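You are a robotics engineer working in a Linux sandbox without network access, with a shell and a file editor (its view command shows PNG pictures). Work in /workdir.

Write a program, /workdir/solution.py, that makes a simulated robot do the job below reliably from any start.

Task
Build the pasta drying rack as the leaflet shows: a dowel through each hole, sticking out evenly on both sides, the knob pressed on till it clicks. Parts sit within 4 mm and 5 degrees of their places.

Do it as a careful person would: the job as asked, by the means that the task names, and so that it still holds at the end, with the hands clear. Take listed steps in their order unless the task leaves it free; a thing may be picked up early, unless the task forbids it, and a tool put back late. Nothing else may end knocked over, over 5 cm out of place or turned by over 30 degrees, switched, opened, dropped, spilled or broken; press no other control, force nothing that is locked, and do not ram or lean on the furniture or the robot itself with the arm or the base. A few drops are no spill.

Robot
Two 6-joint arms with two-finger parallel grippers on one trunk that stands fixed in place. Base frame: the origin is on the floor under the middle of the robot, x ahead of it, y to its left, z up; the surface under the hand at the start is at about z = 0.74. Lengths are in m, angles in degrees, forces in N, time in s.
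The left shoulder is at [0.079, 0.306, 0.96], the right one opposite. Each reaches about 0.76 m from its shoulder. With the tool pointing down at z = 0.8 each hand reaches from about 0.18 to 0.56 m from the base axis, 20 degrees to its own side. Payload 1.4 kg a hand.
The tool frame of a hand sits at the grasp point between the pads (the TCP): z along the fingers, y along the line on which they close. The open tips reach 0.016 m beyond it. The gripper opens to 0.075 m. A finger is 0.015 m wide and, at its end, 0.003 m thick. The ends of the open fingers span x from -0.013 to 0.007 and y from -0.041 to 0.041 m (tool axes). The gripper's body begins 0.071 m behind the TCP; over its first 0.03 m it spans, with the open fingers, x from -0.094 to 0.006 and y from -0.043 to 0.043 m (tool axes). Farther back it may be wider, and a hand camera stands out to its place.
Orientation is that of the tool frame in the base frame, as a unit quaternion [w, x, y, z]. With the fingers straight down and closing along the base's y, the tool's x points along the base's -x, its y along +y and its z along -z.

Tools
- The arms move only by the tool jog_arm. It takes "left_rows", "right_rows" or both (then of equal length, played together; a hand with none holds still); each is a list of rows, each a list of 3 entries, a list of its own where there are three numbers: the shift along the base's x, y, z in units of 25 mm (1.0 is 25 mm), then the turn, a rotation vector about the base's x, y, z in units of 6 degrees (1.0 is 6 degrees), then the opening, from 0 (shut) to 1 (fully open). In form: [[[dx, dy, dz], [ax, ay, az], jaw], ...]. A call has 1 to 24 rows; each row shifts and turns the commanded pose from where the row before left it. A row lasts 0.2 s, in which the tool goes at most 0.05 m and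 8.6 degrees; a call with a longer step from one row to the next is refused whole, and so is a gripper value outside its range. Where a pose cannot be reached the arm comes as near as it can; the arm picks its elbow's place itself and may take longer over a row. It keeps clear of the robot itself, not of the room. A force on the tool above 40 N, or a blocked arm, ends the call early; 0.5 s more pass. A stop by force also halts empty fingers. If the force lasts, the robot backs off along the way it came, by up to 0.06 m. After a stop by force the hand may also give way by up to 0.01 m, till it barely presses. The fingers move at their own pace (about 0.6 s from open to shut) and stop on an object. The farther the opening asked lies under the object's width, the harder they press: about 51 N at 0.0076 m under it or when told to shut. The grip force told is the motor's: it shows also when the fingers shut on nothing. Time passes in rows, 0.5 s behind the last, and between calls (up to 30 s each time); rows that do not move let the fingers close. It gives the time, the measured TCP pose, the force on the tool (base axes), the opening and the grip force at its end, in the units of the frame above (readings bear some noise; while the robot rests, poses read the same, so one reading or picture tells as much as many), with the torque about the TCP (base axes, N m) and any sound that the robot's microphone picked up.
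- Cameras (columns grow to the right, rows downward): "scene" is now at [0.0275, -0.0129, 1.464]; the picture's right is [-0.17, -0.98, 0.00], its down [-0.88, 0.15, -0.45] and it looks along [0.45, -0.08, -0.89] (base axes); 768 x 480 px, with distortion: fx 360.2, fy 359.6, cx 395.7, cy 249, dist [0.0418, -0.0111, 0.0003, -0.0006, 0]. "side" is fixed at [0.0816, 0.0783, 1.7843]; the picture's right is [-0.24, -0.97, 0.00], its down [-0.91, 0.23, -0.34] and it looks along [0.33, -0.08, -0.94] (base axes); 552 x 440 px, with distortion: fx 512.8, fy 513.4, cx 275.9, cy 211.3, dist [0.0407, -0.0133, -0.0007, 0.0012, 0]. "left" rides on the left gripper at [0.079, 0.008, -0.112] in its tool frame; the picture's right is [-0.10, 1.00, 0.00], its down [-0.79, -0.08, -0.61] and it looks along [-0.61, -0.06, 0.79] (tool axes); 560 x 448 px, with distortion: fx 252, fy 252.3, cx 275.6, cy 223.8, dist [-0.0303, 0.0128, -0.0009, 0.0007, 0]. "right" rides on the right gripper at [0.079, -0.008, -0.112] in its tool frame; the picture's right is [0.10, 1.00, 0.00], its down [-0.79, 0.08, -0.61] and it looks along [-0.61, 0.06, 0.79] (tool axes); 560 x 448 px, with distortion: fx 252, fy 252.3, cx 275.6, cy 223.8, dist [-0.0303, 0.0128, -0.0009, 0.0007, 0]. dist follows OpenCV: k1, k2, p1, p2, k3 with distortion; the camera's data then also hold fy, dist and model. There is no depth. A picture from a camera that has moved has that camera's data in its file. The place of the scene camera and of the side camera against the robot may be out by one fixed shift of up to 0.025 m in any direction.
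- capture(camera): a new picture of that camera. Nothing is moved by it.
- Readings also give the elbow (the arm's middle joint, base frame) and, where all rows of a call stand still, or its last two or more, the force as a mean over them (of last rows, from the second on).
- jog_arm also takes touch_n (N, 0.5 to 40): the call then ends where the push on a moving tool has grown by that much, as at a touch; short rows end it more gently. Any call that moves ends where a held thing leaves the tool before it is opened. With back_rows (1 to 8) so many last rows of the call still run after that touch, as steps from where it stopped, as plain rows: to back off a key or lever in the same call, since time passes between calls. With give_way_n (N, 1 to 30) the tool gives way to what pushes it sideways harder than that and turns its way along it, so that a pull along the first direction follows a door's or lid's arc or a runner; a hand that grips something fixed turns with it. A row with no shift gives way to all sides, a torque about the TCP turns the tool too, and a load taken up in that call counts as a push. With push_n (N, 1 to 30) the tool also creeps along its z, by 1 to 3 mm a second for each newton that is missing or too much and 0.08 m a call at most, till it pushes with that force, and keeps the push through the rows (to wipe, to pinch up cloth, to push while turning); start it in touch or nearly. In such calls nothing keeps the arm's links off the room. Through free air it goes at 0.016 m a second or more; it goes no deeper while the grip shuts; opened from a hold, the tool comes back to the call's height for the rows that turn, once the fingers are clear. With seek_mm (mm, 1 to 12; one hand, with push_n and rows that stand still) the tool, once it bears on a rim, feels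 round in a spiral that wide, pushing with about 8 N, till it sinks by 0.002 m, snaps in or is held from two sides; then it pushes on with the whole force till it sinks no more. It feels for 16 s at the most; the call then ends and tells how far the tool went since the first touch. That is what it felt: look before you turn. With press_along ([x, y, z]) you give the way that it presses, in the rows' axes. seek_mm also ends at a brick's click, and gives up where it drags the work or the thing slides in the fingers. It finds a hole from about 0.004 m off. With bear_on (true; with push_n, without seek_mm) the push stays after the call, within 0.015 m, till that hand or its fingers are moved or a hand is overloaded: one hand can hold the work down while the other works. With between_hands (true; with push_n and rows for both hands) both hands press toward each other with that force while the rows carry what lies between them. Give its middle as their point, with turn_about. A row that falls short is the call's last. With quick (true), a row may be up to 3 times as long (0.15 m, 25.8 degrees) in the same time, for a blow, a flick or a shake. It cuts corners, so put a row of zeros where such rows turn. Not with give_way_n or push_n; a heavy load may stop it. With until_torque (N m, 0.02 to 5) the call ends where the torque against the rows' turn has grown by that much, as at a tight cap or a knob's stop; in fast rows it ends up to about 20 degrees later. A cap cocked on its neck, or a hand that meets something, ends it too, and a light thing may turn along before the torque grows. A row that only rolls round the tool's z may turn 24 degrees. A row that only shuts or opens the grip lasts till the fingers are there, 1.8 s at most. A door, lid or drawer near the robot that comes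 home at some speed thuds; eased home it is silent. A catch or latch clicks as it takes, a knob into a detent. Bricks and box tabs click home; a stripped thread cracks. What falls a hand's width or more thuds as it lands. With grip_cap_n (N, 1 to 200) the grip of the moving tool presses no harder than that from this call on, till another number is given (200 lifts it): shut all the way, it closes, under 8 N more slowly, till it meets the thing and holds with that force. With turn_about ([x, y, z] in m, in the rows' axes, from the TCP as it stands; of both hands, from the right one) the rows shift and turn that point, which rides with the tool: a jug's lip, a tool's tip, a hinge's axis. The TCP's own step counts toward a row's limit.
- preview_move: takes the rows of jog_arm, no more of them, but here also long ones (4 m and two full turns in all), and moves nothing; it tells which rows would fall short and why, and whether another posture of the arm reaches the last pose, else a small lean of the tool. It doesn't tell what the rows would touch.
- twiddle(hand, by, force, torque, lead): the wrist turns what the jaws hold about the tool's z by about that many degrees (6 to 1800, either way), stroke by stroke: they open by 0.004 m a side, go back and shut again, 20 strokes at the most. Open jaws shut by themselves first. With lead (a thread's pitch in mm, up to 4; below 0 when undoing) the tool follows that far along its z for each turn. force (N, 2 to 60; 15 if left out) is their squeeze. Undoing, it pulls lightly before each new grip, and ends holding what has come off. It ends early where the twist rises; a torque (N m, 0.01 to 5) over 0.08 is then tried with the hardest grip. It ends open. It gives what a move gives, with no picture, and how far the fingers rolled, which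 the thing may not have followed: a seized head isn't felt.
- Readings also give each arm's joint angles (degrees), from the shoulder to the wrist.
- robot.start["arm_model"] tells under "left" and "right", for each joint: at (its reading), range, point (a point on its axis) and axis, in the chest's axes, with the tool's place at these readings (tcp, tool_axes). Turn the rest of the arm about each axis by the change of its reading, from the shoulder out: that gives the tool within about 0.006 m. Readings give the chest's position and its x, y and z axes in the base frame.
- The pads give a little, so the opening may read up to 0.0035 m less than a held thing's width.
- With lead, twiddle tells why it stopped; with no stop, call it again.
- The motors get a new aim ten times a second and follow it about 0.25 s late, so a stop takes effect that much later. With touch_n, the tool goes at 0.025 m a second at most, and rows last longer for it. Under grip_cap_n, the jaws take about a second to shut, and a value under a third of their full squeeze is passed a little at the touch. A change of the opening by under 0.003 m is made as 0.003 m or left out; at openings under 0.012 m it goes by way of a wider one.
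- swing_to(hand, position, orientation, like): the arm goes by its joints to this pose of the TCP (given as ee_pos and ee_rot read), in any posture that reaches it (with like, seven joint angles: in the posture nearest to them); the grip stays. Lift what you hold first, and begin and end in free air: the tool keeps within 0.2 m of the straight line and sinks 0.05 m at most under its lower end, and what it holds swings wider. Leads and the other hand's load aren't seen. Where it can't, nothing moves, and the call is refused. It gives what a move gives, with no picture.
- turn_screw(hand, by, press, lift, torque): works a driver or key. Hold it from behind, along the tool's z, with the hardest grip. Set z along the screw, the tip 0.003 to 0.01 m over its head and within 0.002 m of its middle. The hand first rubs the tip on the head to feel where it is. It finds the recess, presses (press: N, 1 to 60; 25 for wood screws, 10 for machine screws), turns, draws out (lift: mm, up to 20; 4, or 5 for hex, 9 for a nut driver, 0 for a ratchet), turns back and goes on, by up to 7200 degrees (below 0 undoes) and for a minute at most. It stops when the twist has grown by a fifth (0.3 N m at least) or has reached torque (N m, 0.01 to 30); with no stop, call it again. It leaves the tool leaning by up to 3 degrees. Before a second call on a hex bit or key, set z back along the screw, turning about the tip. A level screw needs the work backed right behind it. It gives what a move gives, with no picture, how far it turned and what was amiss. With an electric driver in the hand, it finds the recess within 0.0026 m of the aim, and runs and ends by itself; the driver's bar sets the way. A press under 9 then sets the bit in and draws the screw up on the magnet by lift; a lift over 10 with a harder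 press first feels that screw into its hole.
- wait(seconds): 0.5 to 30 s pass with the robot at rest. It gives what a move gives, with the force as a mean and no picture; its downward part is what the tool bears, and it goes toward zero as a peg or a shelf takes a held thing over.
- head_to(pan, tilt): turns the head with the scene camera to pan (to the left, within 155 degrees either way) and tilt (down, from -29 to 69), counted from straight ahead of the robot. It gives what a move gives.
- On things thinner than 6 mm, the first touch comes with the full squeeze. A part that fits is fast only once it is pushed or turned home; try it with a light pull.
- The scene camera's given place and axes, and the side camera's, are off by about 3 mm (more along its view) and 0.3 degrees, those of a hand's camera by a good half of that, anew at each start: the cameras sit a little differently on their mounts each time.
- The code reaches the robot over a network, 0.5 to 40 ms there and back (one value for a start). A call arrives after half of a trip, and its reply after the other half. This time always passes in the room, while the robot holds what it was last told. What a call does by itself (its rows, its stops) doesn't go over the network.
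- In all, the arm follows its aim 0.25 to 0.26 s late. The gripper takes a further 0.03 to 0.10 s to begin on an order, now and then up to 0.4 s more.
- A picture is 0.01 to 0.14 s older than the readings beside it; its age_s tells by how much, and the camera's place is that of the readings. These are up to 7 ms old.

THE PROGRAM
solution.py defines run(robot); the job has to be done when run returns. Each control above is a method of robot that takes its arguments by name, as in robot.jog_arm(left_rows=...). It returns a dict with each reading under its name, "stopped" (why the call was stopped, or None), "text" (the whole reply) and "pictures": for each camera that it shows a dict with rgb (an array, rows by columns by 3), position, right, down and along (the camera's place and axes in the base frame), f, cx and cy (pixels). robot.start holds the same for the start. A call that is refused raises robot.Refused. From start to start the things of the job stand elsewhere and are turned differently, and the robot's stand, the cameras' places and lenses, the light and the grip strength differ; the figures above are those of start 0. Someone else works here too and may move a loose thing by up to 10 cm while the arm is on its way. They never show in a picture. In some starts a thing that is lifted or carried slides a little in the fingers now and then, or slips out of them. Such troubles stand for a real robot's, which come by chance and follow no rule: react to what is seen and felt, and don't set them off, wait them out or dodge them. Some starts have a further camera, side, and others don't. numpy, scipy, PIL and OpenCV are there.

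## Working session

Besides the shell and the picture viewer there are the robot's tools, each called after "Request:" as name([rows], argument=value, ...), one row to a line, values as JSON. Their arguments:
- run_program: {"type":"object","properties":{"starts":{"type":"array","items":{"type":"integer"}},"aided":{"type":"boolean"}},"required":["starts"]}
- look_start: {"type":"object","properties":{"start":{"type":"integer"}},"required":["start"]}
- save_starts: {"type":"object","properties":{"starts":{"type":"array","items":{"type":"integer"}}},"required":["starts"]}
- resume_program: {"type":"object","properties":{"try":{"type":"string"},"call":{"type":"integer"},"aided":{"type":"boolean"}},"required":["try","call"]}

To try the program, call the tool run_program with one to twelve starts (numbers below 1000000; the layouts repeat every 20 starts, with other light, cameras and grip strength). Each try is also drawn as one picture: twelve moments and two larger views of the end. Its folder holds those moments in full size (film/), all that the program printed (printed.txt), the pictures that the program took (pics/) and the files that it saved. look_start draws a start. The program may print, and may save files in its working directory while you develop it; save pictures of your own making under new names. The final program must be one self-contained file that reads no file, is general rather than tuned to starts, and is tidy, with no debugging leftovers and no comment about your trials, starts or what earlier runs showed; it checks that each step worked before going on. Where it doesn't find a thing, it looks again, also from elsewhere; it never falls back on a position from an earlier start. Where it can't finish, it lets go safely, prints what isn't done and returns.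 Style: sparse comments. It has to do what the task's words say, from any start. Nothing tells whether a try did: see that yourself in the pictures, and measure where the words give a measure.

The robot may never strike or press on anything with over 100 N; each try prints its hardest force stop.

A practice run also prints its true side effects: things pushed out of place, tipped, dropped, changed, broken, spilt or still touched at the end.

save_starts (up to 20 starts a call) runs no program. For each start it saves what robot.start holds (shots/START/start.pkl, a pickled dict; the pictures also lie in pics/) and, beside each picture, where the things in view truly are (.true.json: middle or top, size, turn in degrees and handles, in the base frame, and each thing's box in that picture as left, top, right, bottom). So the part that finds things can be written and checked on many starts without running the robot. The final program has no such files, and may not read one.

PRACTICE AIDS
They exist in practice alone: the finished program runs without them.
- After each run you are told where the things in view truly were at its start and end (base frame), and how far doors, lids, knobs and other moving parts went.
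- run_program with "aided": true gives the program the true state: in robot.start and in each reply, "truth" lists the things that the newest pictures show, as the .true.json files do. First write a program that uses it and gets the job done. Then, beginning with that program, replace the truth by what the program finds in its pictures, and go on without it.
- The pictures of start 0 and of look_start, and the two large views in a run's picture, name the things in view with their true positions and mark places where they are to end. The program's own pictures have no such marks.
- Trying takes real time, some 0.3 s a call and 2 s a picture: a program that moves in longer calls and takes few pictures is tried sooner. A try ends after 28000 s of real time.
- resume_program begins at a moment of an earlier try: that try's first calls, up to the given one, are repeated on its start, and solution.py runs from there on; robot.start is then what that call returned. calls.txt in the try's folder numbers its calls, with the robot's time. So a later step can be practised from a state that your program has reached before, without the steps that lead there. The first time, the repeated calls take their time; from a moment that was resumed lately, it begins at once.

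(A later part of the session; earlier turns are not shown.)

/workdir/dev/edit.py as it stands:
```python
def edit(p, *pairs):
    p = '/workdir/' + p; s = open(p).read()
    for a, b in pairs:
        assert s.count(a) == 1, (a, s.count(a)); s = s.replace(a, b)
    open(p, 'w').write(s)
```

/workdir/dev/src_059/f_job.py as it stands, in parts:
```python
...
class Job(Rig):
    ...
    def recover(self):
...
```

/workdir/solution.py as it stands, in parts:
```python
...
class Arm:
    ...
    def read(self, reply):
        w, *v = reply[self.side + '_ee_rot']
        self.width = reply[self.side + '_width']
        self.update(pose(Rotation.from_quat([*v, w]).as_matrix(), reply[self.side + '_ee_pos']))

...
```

```bash
cd /workdir; sed -n 330,641p src/f_job.py
```

```text
            if entered:
                return
        raise Trouble(f'the {how.name} would not go in')

    # The steps

    def get_ready(self):
        for arm in self.arms:
            arm.park()
        self.call('head_to', pan=-5, tilt=58)
        self.call('wait', seconds=0.5)

    def move(self, body, place):
        plan = self.fetch([body], None, place @ HANDLING[body.shape].turns)
        self.put_down(plan.arm, plan.seat)

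    def knob_place(self, spot):
        """A free place near the knob, if possible one from which it can be fetched when the rack stands on that spot."""
        (near, right), (far, left) = self.area
        places = shift([[x, y, TABLE + KNOB_RADIUS] for x in np.arange(max(near + 0.01, 0.19), far, 0.015)
                        for y in np.arange(right, left, 0.015)])
        room = np.minimum(self.footing(self.knob, places), Obstacles([Body(spot, None, FOOT)]).distance(carried(places, KNOB.beads)))
        places, best = places[room > 0.018], (0, None)
        for place in places[np.argsort(norm(places[:, :3, 3] - self.knob.place, axis=1))]:
            later = min(max(self.knob_comfort(spot, place), 1), 12)
            if later > best[0]:
                now = self.plan([self.knob], None, place @ HANDLING[KNOB].turns).comfort
                best = (min(later, now), place) if min(later, now) > best[0] else best
            if best[0] == 12:
                break
        return best[1]

    def draw_post_near(self):
        """From far out the post can't be taken at an angle that lets the wrist stand it upright."""
        self.empty_hands()
        grasp = self.post.world @ HANDLING[POST].grasps.reshape(4, 4, -1, 4, 4)[:, 1, 2]
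        grasp = grasp[grasp[:, 2, 2].argmin()]
        places = self.post.T @ shift(-np.outer([0.06, 0.045, 0.03], Z))
        places = places[self.footing(self.post, places) > 0]
        if len(places) and max(arm.chain.margin(arm.joints(grasp)) for arm in self.arms) < 0:
            self.move(self.post, places[0])

    def place_foot(self):
        self.empty_hands()
        self.require(self.parts)
        spot, self.first = self.choose_spot()
        if spot is self.foot.T:
            return
        if Obstacles([Body(spot, None, FOOT)]).distance(carried(self.knob.T, KNOB.beads)) < 0.012:
            place = self.knob_place(spot)
            if place is None:
                raise Trouble('there is no room for the knob')
            self.move(self.knob, place)
        self.move(self.foot, spot)
        if norm(self.foot.place - spot[:3, 3]) > 0.01 or abs(self.foot.T[:3, 0] @ spot[:3, 1]) > 0.1:
            raise Trouble('the foot came to stand off its spot')

    def clear_knob(self):
        """Move the knob if the finished rack would bar the way to it."""
        now = self.knob_comfort(self.foot.T, self.knob.T) if self.knob.parent is None else 30
        if now < 3:
            self.empty_hands()
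            place = self.knob_place(self.foot.T)
            if place is not None and self.knob_comfort(self.foot.T, place) > max(now + 3, 0):
                self.move(self.knob, place)

    def set_post(self):
        if self.post.parent is self.foot:
            return
        plan = self.fetch([self.post], self.foot, SEATED)
        arm, bodies = plan.arm, [self.post, self.foot]
        self.enter(plan, self.foot, [(-0.003, 0), (0, 0.07)])
        try:
            for _ in range(4):
                arm.shift(-0.008 * Z, 0.003)
                self.jostle()
                self.slacken(self.post, 0.5, 0.3)
                self.confirm([arm.other], bodies)
                if gap(self.post.world, self.foot.world @ plan.seat)[2] < 0.0015:
                    break
            else:
                raise Trouble('the post sticks in the foot')
        except Trouble:
            if arm.load:
                arm.shift(0.06 * Z, 0.008)
            raise
        arm.shift(gap(arm.told, arm.aim)[2] * Z)
        self.release(arm, self.foot)
        self.post.T = plan.seat
        self.belief.forget(self.post, spread([0.5, 0.5, 0.3], 1))
        self.confirm([arm.other], bodies)

    def offset(self, k):
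        """The move that would leave the dowel in hole k sticking out evenly."""
        axis = self.post.world[:3, :3] @ hole_axis(k)
        return axis * ((apply(self.post.world, HOLES[k] * Z) - self.holes[k].place) @ axis)

    def steer(self, arm, k, way, short, dip):
        """The hand's move that brings the dowel this near the middle of the upright post, on a dipping line."""
        T, centre = arm.load.world, apply(self.foot.world, self.post.T[:3, 3] + HOLES[k] * Z)
        way = unit(way - rad(dip) * Z)
        R = rot(np.cross(T[:3, 0], way) * np.sign(T[:3, 0] @ way)) @ T[:3, :3]
        lean = (apply(self.post.world, HOLES[k] * Z) - centre) @ way if dip else 0
        return arm.error(pose(R, centre + way * (lean - short)) @ inv(arm.load.T))

    def slide(self, arm, k):
        """Move the held dowel to the middle, watching whether it runs through the post or takes the rack along."""
        dowel, spot, last, lag, tight = self.holes[k], self.foot.place, 0 * X, 0, False
        bodies = [dowel, self.post, self.foot]

        def allow(step):
            self.jostle()
            self.belief.loosen(self.foot, spread([200 * step, 0, 0], 0, np.c_[way, np.cross(Z, way), Z]))
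            self.slacken(dowel, 0.3, 0.15)
            self.belief.pin(dowel, self.post, apply(self.post.world, HOLES[k] * Z), 0.0005)

        for _ in range(25):
            before = self.offset(k)
            way, step = unit(before * [1, 1, 0]), min(norm(before), 0.011 if tight else 0.02)
            if norm(before) < (0.001 if before @ last > 0 else 0.0017):
                return arm.shift(self.steer(arm, k, way, 0, 0), 0.002)
            if way @ last <= 0:
                arm.shift(self.steer(arm, k, way, norm(before), DIP), 0.004, 0)
                lag = 0
            move, last = self.steer(arm, k, way, norm(before) - step, DIP)[:3], way
            if tight:
                arm.twist(move)
            else:
                arm.shift(move, 0.005)
            allow(step)
            astray = self.observe([self.picture(arm.other)], bodies)
            lag += step - (before - self.offset(k)) @ way
            if astray or lag > 0.011:
                arm.twist(0 * X)
                allow(step)
                self.confirm([arm.other], bodies)
                if norm(self.foot.place - spot) > 0.035:
                    break
                tight, last = True, 0 * X
        raise Trouble(f'dowel {k + 1} sticks in its hole')

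    def regrip(self, k):
        """Take hold of the dowel in hole k near its longer end, with the other hand's camera watching."""
        dowel, how, d = self.holes[k], HANDLING[DOWEL], self.offset(k)
        if dowel.world[:3, 0] @ d < 0:
            dowel.T = dowel.T @ spin(Z, 180)
        grasps = (spin(X, np.arange(0, 360, 15))[:, None] @ how.grasps).reshape(-1, 4, 4)
        T = shift(np.outer([0, 0.5, 1], d)) @ (dowel.world @ grasps)[:, None]
        T = np.concatenate([T, T[:, ::2] @ shift(-HOVER * Z)], 1)
        comfort = np.array([arm.comfort(T, arm.obstacles([dowel]), how.opening) for arm in self.arms])
        a, g = np.unravel_index((comfort + 3 * T[:, 0, 2, 2] ** 2).argmax(), comfort.shape)
        if comfort[a, g] < 0:
            raise Trouble(f'dowel {k + 1} cannot be reached')
        self.grasp(self.arms[a], dowel, lambda: dowel.world @ grasps[g], -T[g, 0, :3, 2])
        return self.arms[a], T[g]

    def measure(self, cameras, dowels):
        """Look where these threaded dowels lie in their holes."""
        for dowel in dowels:
            self.unsettle(dowel, 2)
        self.confirm(cameras, [self.foot] + self.rack, dowels)

    def measure_row(self, row):
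        """Look squarely at the dowels of one direction, from two places."""
        axis, middle = self.post.world[:3, :3] @ hole_axis(row), apply(self.post.world, HOLES[row::2].mean() * Z)
        points = middle + np.array([a * axis + b * Z for a, b in ((0, 0), (-0.145, 0.07), (0.145, 0.07), (-0.145, -0.07), (0.145, -0.07))])
        self.empty_hands()
        last = -Z
        for _ in range(2):
            options = []
            for arm in self.arms:
                Q, eyes = arm.viewpoints(points, 0.25, 0.36)
                sides = unit(eyes - middle)
                worth = -2 * abs(sides @ axis) - 4 * (sides[:, 2] - 0.45) ** 2 - 2 * norm(eyes - middle, axis=1)
                options.append((arm, Q, worth + 1.5 * np.minimum(norm(sides - last, axis=1), 0.4)))
            arm, Q, worth = max(options, key=lambda option: option[2].max(initial=-9))
            arm.other.park()
            arm.visit(Q, worth)
            last = unit(arm.eye.place - middle)
            self.jostle()
            self.measure([arm], [d for d in self.holes[row::2] if d])

    def centre(self, k, arm, poses=None):
        """Slide the held dowel to the middle of hole k and let go; with poses, first bring up a camera clear of them."""
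        dowel, way = self.holes[k], unit(self.offset(k))
        try:
            if poses is not None:
                mouth = apply(self.post.world, HOLES[k] * Z) - POST_HALF * way
                next(self.watch(arm, mouth + [way * a + Z * b for a, b in DOWEL_SIGHTS[::2]], way, poses))
                self.confirm([arm.other], [dowel, self.post, self.foot])
            self.slide(arm, k)
        finally:
            inside = norm((dowel.place - self.post.place) @ way) < DOWEL_HALF - 0.005
            if inside and arm.load:
                self.release(arm, self.post)
            elif inside:
                self.missing.remove(dowel)
                self.holes[k], dowel.parent, dowel.T = dowel, self.post, inv(self.post.world) @ dowel.world
                self.belief.forget(dowel, spread([12, 1, 1], 1, dowel.T[:3, :3]))
            elif arm.load:
                self.holes[k] = None
                arm.twist(-0.04 * way)
        self.measure([arm.other, None], [dowel])

    def thread(self, k, within):
        if self.holes[k] is None:
            self.clear_knob()
            plan = self.fetch(self.spare_dowels(), self.post, threaded(k), self.first.other if k % 2 else self.first)
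            self.enter(plan, self.post, DOWEL_SIGHTS)
            self.holes[k] = plan.body
            self.centre(k, plan.arm)
        for _ in range(3):
            if norm(self.offset(k)) > within:
                self.measure_row(k % 2)
            if norm(self.offset(k)) <= within:
                return
            self.centre(k, *self.regrip(k))
            within = max(within, EVEN)
        raise Trouble(f'dowel {k + 1} is not in the middle')

    def uneven(self):
        return [k for k, dowel in enumerate(self.holes) if dowel is None or norm(self.offset(k)) > EVEN]

    def even_out(self):
        """Measure all dowels and set right those that have shifted."""
        for _ in range(4):
            self.measure_row(0)
            self.measure_row(1)
            if not self.uneven():
                return
            for k in self.uneven():
                self.thread(k, 0.8 * EVEN)
        raise Trouble('the dowels keep shifting')

    def press_knob(self):
        if self.clicked:
            return
        plan = self.fetch([self.knob], self.post, CAPPED)
        arm, self.sounds = plan.arm, []
        self.enter(plan, self.post, [(0.007, 0), (0.05, 0)])
        steady = arm.told
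        try:
            for _ in range(14):
                if any(word in ''.join(self.sounds) for word in ('snap', 'click')):
                    self.clicked = True
                    break
                arm.bear(-3 * Z, steady)
        finally:
            arm.shift(gap(arm.told, arm.aim), 0.008)
            if arm.load and not self.clicked:
                arm.shift(0.03 * Z, 0.006)
        if not self.clicked:
            raise Trouble('the knob did not click')
        self.release(arm, self.post)

    def attempt(self, step, *arguments):
        for tries_left in range(4, -1, -1):
            try:
                return step(*arguments)
            except Trouble:
                if not tries_left:
                    raise
            self.recover()

    def recover(self):
        for _ in range(3):
            with suppress(Trouble):
                self.call('wait', seconds=1.5)
                with suppress(Slipped):
                    self.feel()
                for arm in self.arms:
                    try:
                        arm.park()
                    except Trouble:
                        arm.back_off()
                self.survey()
            if self.foot in self.things and self.post in self.things:
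                break
        self.require([self.foot, self.post])

    def build(self):
        self.attempt(self.get_ready)
        self.attempt(self.survey)
        self.attempt(self.calibrate)
        self.attempt(self.furnish)
        self.attempt(self.draw_post_near)
        self.attempt(self.place_foot)
        self.attempt(self.set_post)
        for k in range(len(HOLES)):
            self.attempt(self.thread, k, 2 * EVEN)
        self.attempt(self.even_out)
        self.attempt(self.press_knob)
        self.attempt(self.even_out)
        self.attempt(self.get_ready)

    def give_up(self, trouble):
        for step in (self.empty_hands, self.empty_hands, self.get_ready):
            with suppress(Trouble):
                step()
        undone = ['the post is not in the foot'] * (self.post.parent is not self.foot)
        undone += [f'dowel {k + 1} is uneven' if self.holes[k] else f'hole {k + 1} has no dowel' for k in self.uneven()]
        undone += ['the knob is not on'] * (self.knob.parent is not self.post)
        undone += [f'the {arm.side} hand found no safe place to let go' for arm in self.arms if arm.load]
        print(f'Stopped because {trouble}. Not done: {"; ".join(undone) or "the last check"}.')


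def run(robot):
    job = Job(robot)
    try:
        job.build()
    except (Trouble, np.linalg.LinAlgError) as trouble:
        job.give_up(trouble)
```

```bash
cd /workdir; cat dev/hook.py; cat dev/scan.sh
```

```text
# ---- dev hook
import pickle, glob, time, traceback
np.set_printoptions(precision=2, suppress=True, linewidth=170)
class G: slide = []; fits = 0; rec = []; over = True; track = False; known = []; aided = True; trace = False; n = 0; step = 0; t = 0; truth = []; calls = 0; skip = 0; stop = 999; save = True; verbose = True
def d6(d): return np.r_[d[:3] * 1e3, deg(d[3:])].round(1)
def overlay(v, scale=1.5):
    im = cv2.resize(np.clip(v.rgb, 0, 255).astype(np.uint8), None, fx=scale, fy=scale, interpolation=cv2.INTER_CUBIC)
    for b, o in v.found.items():
        uv = v.project(apply(b.world, o.points))
        for u, h, c in zip(uv, o.hit, o.covered):
            x, y = np.round((u + .5) * scale - .5).astype(int); im[max(y, 0):y + 2, max(x, 0):x + 2] = (0, 255, 0) if h else (0, 120, 255) if c else (255, 0, 255)
    return im
def support(views, body):
    outlines = [v.found[body] for v in views if body in getattr(v, 'found', {})]
    return sum(o.weight @ o.hit for o in outlines), sum(o.weight @ ~o.covered for o in outlines)
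_measure, _fit = Outline.measure, Belief.fit
def _m(self, reach): _measure(self, reach); self.view.found[self.body] = self
def _f(self, views, *a, **k):
    for v in views: v.found = {}
    G.fits += 1
    return _fit(self, views, *a, **k)
Outline.measure, Belief.fit = _m, _f
def nm(rig, b): return HANDLING[b.shape].name[0] + (str(rig.dowels.index(b)) if b in rig.dowels else '')
def log(*a): print('%6.1f' % G.t, *a, flush=True)
STD = ('stops so far', 'time', 'left_', 'right_', 'chest', 'head pan', 'left joints allow', 'right joints allow')
def wrap_method(cls, name):
    def deco(f):
        old = getattr(cls, name)
        setattr(cls, name, lambda self, *a, **k: f(old, self, *a, **k))
    return deco
@wrap_method(Rig, 'call')
def _(old, self, name, **kw):
    r = old(self, name, **kw); G.t = r['time']; G.calls += 1; G.last = r
    odd = [l for l in r['text'].split('\n') if l and not l.startswith(STD)]
    if odd or r['stopped']: log('   !!', [l[:150] for l in odd] or r['stopped'])
    for side in ('left', 'right'):
        if norm(r[side + '_wrist_force']) > 27 and side + '_rows' in kw: log('   force', side, r[side + '_wrist_force'], [f.name for f in traceback.extract_stack() if f.name not in ('_', 'play', 'shift', 'line')][-3:])
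    if G.track and name == 'jog_arm':
        G.calls += 1; c = self.robot.capture(camera='scene'); track(self, c.get('truth', []), ' '.join(f.name for f in traceback.extract_stack() if f.name not in ('_', '<lambda>', 'logged', '<module>'))[-60:])
    return r
@wrap_method(Arm, 'reaches')
def _(old, self, aims):
    G.calls += 1; r = old(self, aims)
    if not r: log('   preview says no', self.side)
    return r
@wrap_method(Rig, 'picture')
def _(old, self, arm=None):
    cap = self.robot.capture
    class R:
        def capture(s, **k):
            r = cap(**k); G.truth = r.get('truth', []); return r
    robot, self.robot = self.robot, R()
    try: v = old(self, arm)
    finally: self.robot = robot
    track(self, G.truth, f'pic {G.n}')
    if G.trace: log('     ', G.n, true_state(G.truth))
    G.calls += 1; v.call = G.calls; v.gain = self.gains[arm.side if arm else 'scene']; v.n = G.n; G.n += 1; v.name = arm.side if arm else 'scene'; v.truth = G.truth
    return v
def track(rig, truth, where):
    for o in truth:
        c = np.array(o['centre']) * 1e3
        if c[2] > 775 and o['name'] != 'leaflet' or not any(w in o['name'] for w in ('rack foot', 'rack post', 'dowel', 'knob', 'leaflet')) or c[1] > 550: continue
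        same = [k for k in G.known if k[0] == o['name']]
        k = min(same, key=lambda k: norm(k[1] - c)) if same else None
        many = o['name'] in ('long dowel', 'short peppermint stick') or o['name'] == 'dowel rest' and (k is None or norm(k[1] - c) > 250)
        if k is None or many and norm(k[1] - c) > 3:
            G.known.append([o['name'], c, o['yaw']])
            if G.t > G.t0 + 15 and k is not None: log('   TRUTH new', o['name'], c, o['yaw'], '@', where)
        elif norm(k[1] - c) > 3 or abs((k[2] - o['yaw'] + 90) % 180 - 90) > 2.5 and 'knob' not in o['name']:
            log('   TRUTH moved', o['name'], k[1], k[2], '->', c, o['yaw'], '@', where); k[1:] = c, o['yaw']
def dump(v):
    if G.save: cv2.imwrite(f'o{v.n:03d}_{v.name}.jpg', overlay(v)[..., ::-1])
@wrap_method(Rig, 'observe')
def _(old, self, views, bodies, *more):
    before = {b: b.world for b in bodies}; held = {b: b.T for b in bodies if b.parent in [a.hand for a in self.arms]}
    G.fits = 0; r = old(self, views, bodies, *more); fits = G.fits
    if fits > 1 and any(b in self.things for b in bodies):
        with self.belief.supposing(): self.belief.fit(views, [b for b in bodies if b in self.things], self.things, (1.5,))
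    for v in views: dump(v)
    errors(self, views, [b for b in bodies if b not in r])
    who = {a.hand: a.side for a in self.arms}; who.update({self.foot: 'f', self.post: 'p', None: None})
    G.rec.append(dict(t=G.t, step=G.step, views=[(v.call, v.name, v.n, v.eye.world, v.beads.astype(np.float32), v.gain, v.truth) for v in views],
                      things={nm(self, b): (b.world, who[b.parent]) for b in self.things}, hands={a.side: a.T for a in self.arms},
                      bodies=[nm(self, b) for b in bodies if b not in r], where=[f.name for f in traceback.extract_stack() if f.name not in ('_', '<lambda>')][-2:]))
    for b, T in held.items():
        d = gap(inv(T), inv(b.T)); d = gap(b.T @ inv(T), np.eye(4))
        if norm(d[:3]) > .0035 or norm(d[3:]) > rad(2.2): log('   inhand', *[v.n for v in views], nm(self, b), d6(d))
    big = any(norm(gap(b.world, before[b])[:3]) > 0.004 for b in bodies if b is self.foot or b.rides_on(self.foot))
    if G.verbose or r or big and G.step > 6:
        log('  see', f'x{fits}', ' '.join(f'{v.n}{v.name[0]}' for v in views), ' '.join('%s %.0f/%.0f' % (nm(self, b), *support(views, b)) for b in bodies if support(views, b)[1] > 0),
            '| moved', d6(gap(bodies[0].world, before[bodies[0]])) if bodies else '', 'ASTRAY ' + ' '.join(nm(self, b) for b in r) if r else '')
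    return r
@wrap_method(Rig, 'find')
def _(old, self, view):
    old(self, view); self.belief.save()
    with self.belief.supposing(): self.belief.fit([view], self.things, self.things) if self.things else 0; dump(view)
    log('  find', view.n, 'missing', [nm(self, b) for b in self.missing])
@wrap_method(Job, 'pick')
def _(old, self, plan):
    g = np.argmin(abs(HANDLING[plan.body.shape].grasps - plan.grasp).sum((1, 2)))
    log(' pick', nm(self, plan.body), plan.arm.side, 'grasp', g, 'comfort %.0f' % plan.comfort, plan.body.place * 1e3)
    old(self, plan); log(' held width %.4f' % plan.arm.width)
@wrap_method(Job, 'put_down')
def _(old, self, arm, place):
    b = arm.load; log(' put', nm(self, b), place[:3, 3] * 1e3); old(self, arm, place); log(' put off', d6(gap(b.world, place)))
@wrap_method(Job, 'enter')
def _(old, self, plan, host, sights):
    log(' enter', nm(self, plan.body), plan.arm.side, 'comfort %.0f' % plan.comfort, 'way', (host.world @ plan.seat)[:3, :3] @ HANDLING[plan.body.shape].way)
    r = old(self, plan, host, sights); log(' entered', d6(gap(plan.body.world, host.world @ plan.seat))); return r
@wrap_method(Job, 'steer')
def _(old, self, arm, k, w, short, dip):
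    x = self.holes[k].world[:3, 0]
    if short < norm(self.offset(k)) - 1e-6: G.slide.append('%.0f(%.1f/%.1f)' % (1e3 * norm(self.offset(k)), -deg(x[2] * np.sign(x @ w)), deg(self.post.world[:3, 2] @ w)))
    return old(self, arm, k, w, short, dip)
@wrap_method(Arm, 'twist')
def _(old, self, move):
    getattr(G, 'slide', []).append('TW' if norm(move) else 'JAM'); G.twists = getattr(G, 'twists', 0) + 1
    if traceback.extract_stack()[-3].name != 'slide': log('   twist', move * 1e3)
    return old(self, move)
@wrap_method(Job, 'slide')
def _(old, self, arm, k):
    G.slide = []; f = self.foot.world
    try: old(self, arm, k)
    finally: log(' slide', *G.slide, 'foot', d6(gap(self.foot.world, f))[[0, 1, 5]])
@wrap_method(Job, 'regrip')
def _(old, self, k):
    log(' REGRIP', self.offset(k) * 1e3); return old(self, k)
_overshoot = overshoot
def overshoot(views, body, others):
    d = _overshoot(views, body, others)
    if d: log('   slid', *[v.n for v in views], HANDLING[body.shape].name, '%.0f' % (d * 1e3))
    return d if G.over or body.parent is None and abs(d) > 0.007 else 0
def errors(rig, views, bodies):
    truth = {(o['name'], *o['centre']): o for v in views for o in v.truth}.values(); out = []
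    def err(b):
        c = apply(b.world, {FOOT: .015 * Z, POST: .141 * Z}.get(b.shape, 0 * Z))
        t = [np.array(o['centre']) for o in truth if o['name'] == {FOOT: 'rack foot', POST: 'rack post', KNOB: 'red knob', DOWEL: 'long dowel'}[b.shape]]
        return min((c - p for p in t), key=norm) if t else None
    for b in bodies:
        if b not in rig.things or b.parent is None and len(bodies) > 3 or err(b) is None: continue
        e = err(b); ref = rig.foot if b is rig.post else rig.post
        if ref in bodies and ref is not b and b is not rig.foot and err(ref) is not None: e = e - err(ref); lim = .0032
        else: lim = .006
        if norm(e) > lim: out.append('%s %s' % (nm(rig, b), (e @ b.world[:3, :3] * 1e3).round(0)))
    if out: log('   ERR', *[v.n for v in views], *out)
def true_state(truth):
    post = [o for o in truth if o['name'] == 'rack post']
    if not post: return ''
    c = np.array(post[0]['centre']); out = []
    for o in sorted((o for o in truth if o['name'] == 'long dowel' and o['centre'][2] > .8), key=lambda o: o['centre'][2]):
        d = np.array(o['centre']) - c; a = rad(o['yaw']); w = np.array([np.cos(a), np.sin(a), 0]); w *= np.sign(w[0])
        out.append('%d:%.1f' % (round((o['centre'][2] - .832) / .024), 1e3 * d @ w))
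    return 'TRUE post %s ' % (c * 1e3) + ' '.join(out)
class Pk(pickle.Pickler):
    def persistent_id(self, o):
        for n in ('FOOT', 'POST', 'DOWEL', 'KNOB'):
            if o is globals()[n]: return n
        if isinstance(o, type) and globals().get(o.__name__) is o: return o.__name__
        if o is self.robot: return 'robot'
class Up(pickle.Unpickler):
    def persistent_load(self, n): return self.robot if n == 'robot' else globals()[n]
class Stop(Exception): pass
@wrap_method(Job, 'attempt')
def _(old, self, step, *a):
    G.step += 1
    if G.step <= G.skip: return
    def logged(*a):
        try: return step(*a)
        except Trouble as e: log('TROUBLE', str(e)[:70], '@', [f'{f.name}:{f.lineno}' for f in traceback.extract_tb(e.__traceback__) if f.name not in ('_', '<lambda>', 'logged')]); raise
    log('STEP', G.step, step.__name__, *a)
    r = old(self, logged, *a)
    if G.aided and G.step > 7: G.calls += 1; log('  ', true_state(self.robot.capture(camera='scene').get('truth', [])), '| est', *['%.1f' % (-1e3 * norm(self.offset(k)) * np.sign(self.offset(k)[0])) for k in range(8) if self.holes[k]])
    with open(f'ck{G.step}.pkl', 'wb') as f: p = Pk(f); p.robot = self.robot; p.dump((self, G.n, G.calls, G.t))
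    log('checkpoint', G.step, 'call', G.calls, 'cpu %.0f' % time.process_time())
    if G.step >= G.stop: raise Stop
    return r
def run(robot):
    if G.skip:
        u = Up(open(glob.glob(f'/workdir/runs/{G.run}*/ck{G.skip}.pkl')[0], 'rb')); u.robot = robot; job, G.n, G.calls, G.t = u.load()
    else: job = Job(robot)
    G.t0 = G.t
    try: job.build()
    except Trouble as trouble: job.give_up(trouble)
    except Stop: pass
    finally: pickle.dump(G.rec, open('rec.pkl', 'wb'))
# keep the tool's reply short: the log goes to a file
_logf = open('log.txt', 'w')
def log(*a): print('%6.1f' % G.t, *a, file=_logf, flush=True)
#!/bin/bash
for d in /workdir/runs/$1*; do echo "== $(basename $d)"; grep -h "TROUBLE\|REGRIP\|JAM\|twist\|TRUTH moved\|ASTRAY\|!!\|force\|slid \|put " $d/log.txt | grep -v "put off" | cut -c1-190; grep TRUE $d/log.txt | tail -1; done
```

```bash
cd /workdir; python - <<'E'
exec(open('dev/edit.py').read())
edit('src/f_job.py', ("""            except Trouble:
                if not tries_left:
                    raise
            self.recover()""", """            except Trouble as trouble:
                if not tries_left:
                    raise
                print(f'Trying again because {trouble}.')
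            self.recover()"""))
E
dev/mk.sh; tail -30 solution.py; python -m pyflakes solution.py 2>&1 | head; grep -n "open(\|pickle\|truth" solution.py
```

```text
        self.attempt(self.survey)
        self.attempt(self.calibrate)
        self.attempt(self.furnish)
        self.attempt(self.draw_post_near)
        self.attempt(self.place_foot)
        self.attempt(self.set_post)
        for k in range(len(HOLES)):
            self.attempt(self.thread, k, 2 * EVEN)
        self.attempt(self.even_out)
        self.attempt(self.press_knob)
        self.attempt(self.even_out)
        self.attempt(self.get_ready)

    def give_up(self, trouble):
        for step in (self.empty_hands, self.empty_hands, self.get_ready):
            with suppress(Trouble):
                step()
        undone = ['the post is not in the foot'] * (self.post.parent is not self.foot)
        undone += [f'dowel {k + 1} is uneven' if self.holes[k] else f'hole {k + 1} has no dowel' for k in self.uneven()]
        undone += ['the knob is not on'] * (self.knob.parent is not self.post)
        undone += [f'the {arm.side} hand found no safe place to let go' for arm in self.arms if arm.load]
        print(f'Stopped because {trouble}. Not done: {"; ".join(undone) or "the last check"}.')


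def run(robot):
    job = Job(robot)
    try:
        job.build()
    except (Trouble, np.linalg.LinAlgError) as trouble:
        job.give_up(trouble)
python3.13: No module named pyflakes
```

Request:
run_program(starts=[40])

```text
start 40: the program ran to its end; ended at 958 s after 755 calls; force stops 0; side effects: none; picture: runs/060_start40/film.png
truly, at the start (base frame, m): rack foot middle [0.379, -0.183, 0.755], turned -179.0 degrees; rack post middle [0.394, -0.006, 0.754], turned -82.0 degrees; long dowel middle [0.431, 0.195, 0.757], turned -5.0 degrees; long dowel middle [0.427, 0.155, 0.757], turned -5.0 degrees; long dowel middle [0.377, -0.31, 0.757], turned -7.0 degrees; long dowel middle [0.372, -0.35, 0.757], turned -7.0 degrees; long dowel middle [0.424, 0.115, 0.757], turned -5.0 degrees; long dowel middle [0.421, 0.077, 0.757], turned -5.0 degrees; long dowel middle [0.367, -0.39, 0.757], turned -7.0 degrees; long dowel middle [0.362, -0.428, 0.757], turned -7.0 degrees; red knob middle [0.277, -0.078, 0.756], turned -175.0 degrees; short peppermint stick middle [0.32, 0.412, 0.769], turned -90.0 degrees; gingerbread man middle [0.295, 0.468, 0.778], turned -90.0 degrees; short peppermint stick middle [0.37, 0.412, 0.769], turned -90.0 degrees; fir tree cookie middle [0.345, 0.468, 0.779], turned -90.0 degrees; surfboard cookie middle [0.395, 0.468, 0.783], turned -90.0 degrees
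truly, at the end (base frame, m): rack foot middle [0.412, -0.154, 0.755], turned -135.0 degrees; rack post middle [0.412, -0.154, 0.889], turned -135.0 degrees; long dowel middle [0.411, -0.156, 0.976], turned 45.0 degrees; long dowel middle [0.412, -0.154, 0.928], turned 46.0 degrees; long dowel middle [0.411, -0.153, 0.856], turned -44.0 degrees; long dowel middle [0.41, -0.152, 0.904], turned -44.0 degrees; long dowel middle [0.412, -0.153, 0.88], turned 45.0 degrees; long dowel middle [0.41, -0.155, 0.832], turned 46.0 degrees; long dowel middle [0.413, -0.155, 0.952], turned -45.0 degrees; long dowel middle [0.412, -0.154, 1.0], turned -45.0 degrees; red knob middle [0.412, -0.154, 1.036], turned 170.0 degrees; gingerbread man middle [0.295, 0.468, 0.778], turned -90.0 degrees; fir tree cookie middle [0.345, 0.468, 0.779], turned -90.0 degrees; short peppermint stick middle [0.32, 0.412, 0.769], turned -90.0 degrees; cookie rack middle [0.345, 0.45, 0.747], turned -90.0 degrees; surfboard cookie middle [0.395, 0.468, 0.783], turned -90.0 degrees
Trying again because the foot is not where it was.
```

View /workdir/runs/060_start40/film.png

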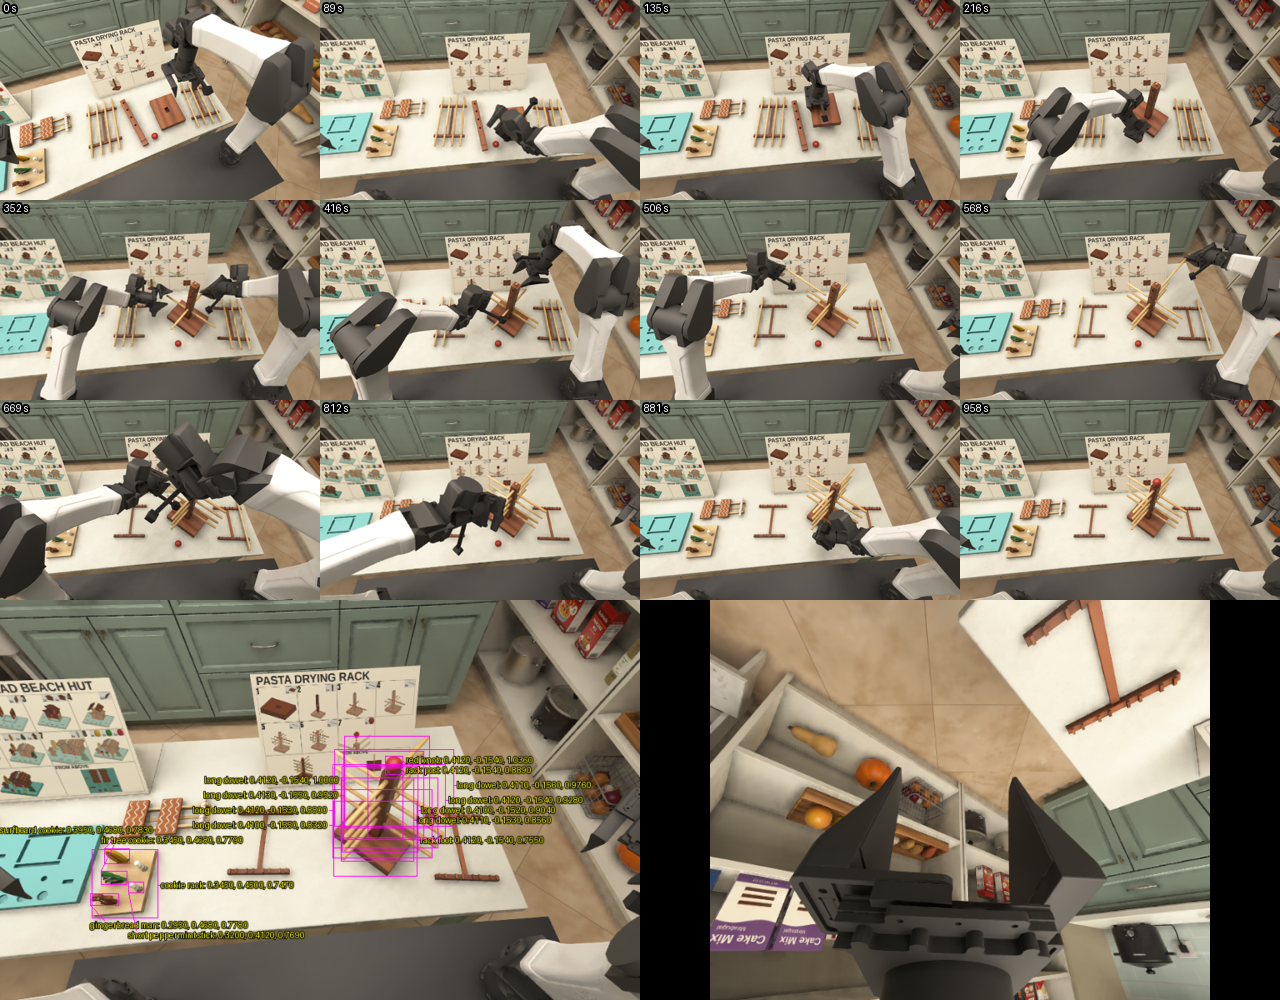

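```bash
cd /workdir; ls runs/060_start40 | head; cat runs/060_start40/printed.txt
```

```text
calls.txt
film
film.png
pics
printed.txt
solution.py
Trying again because the foot is not where it was.
```

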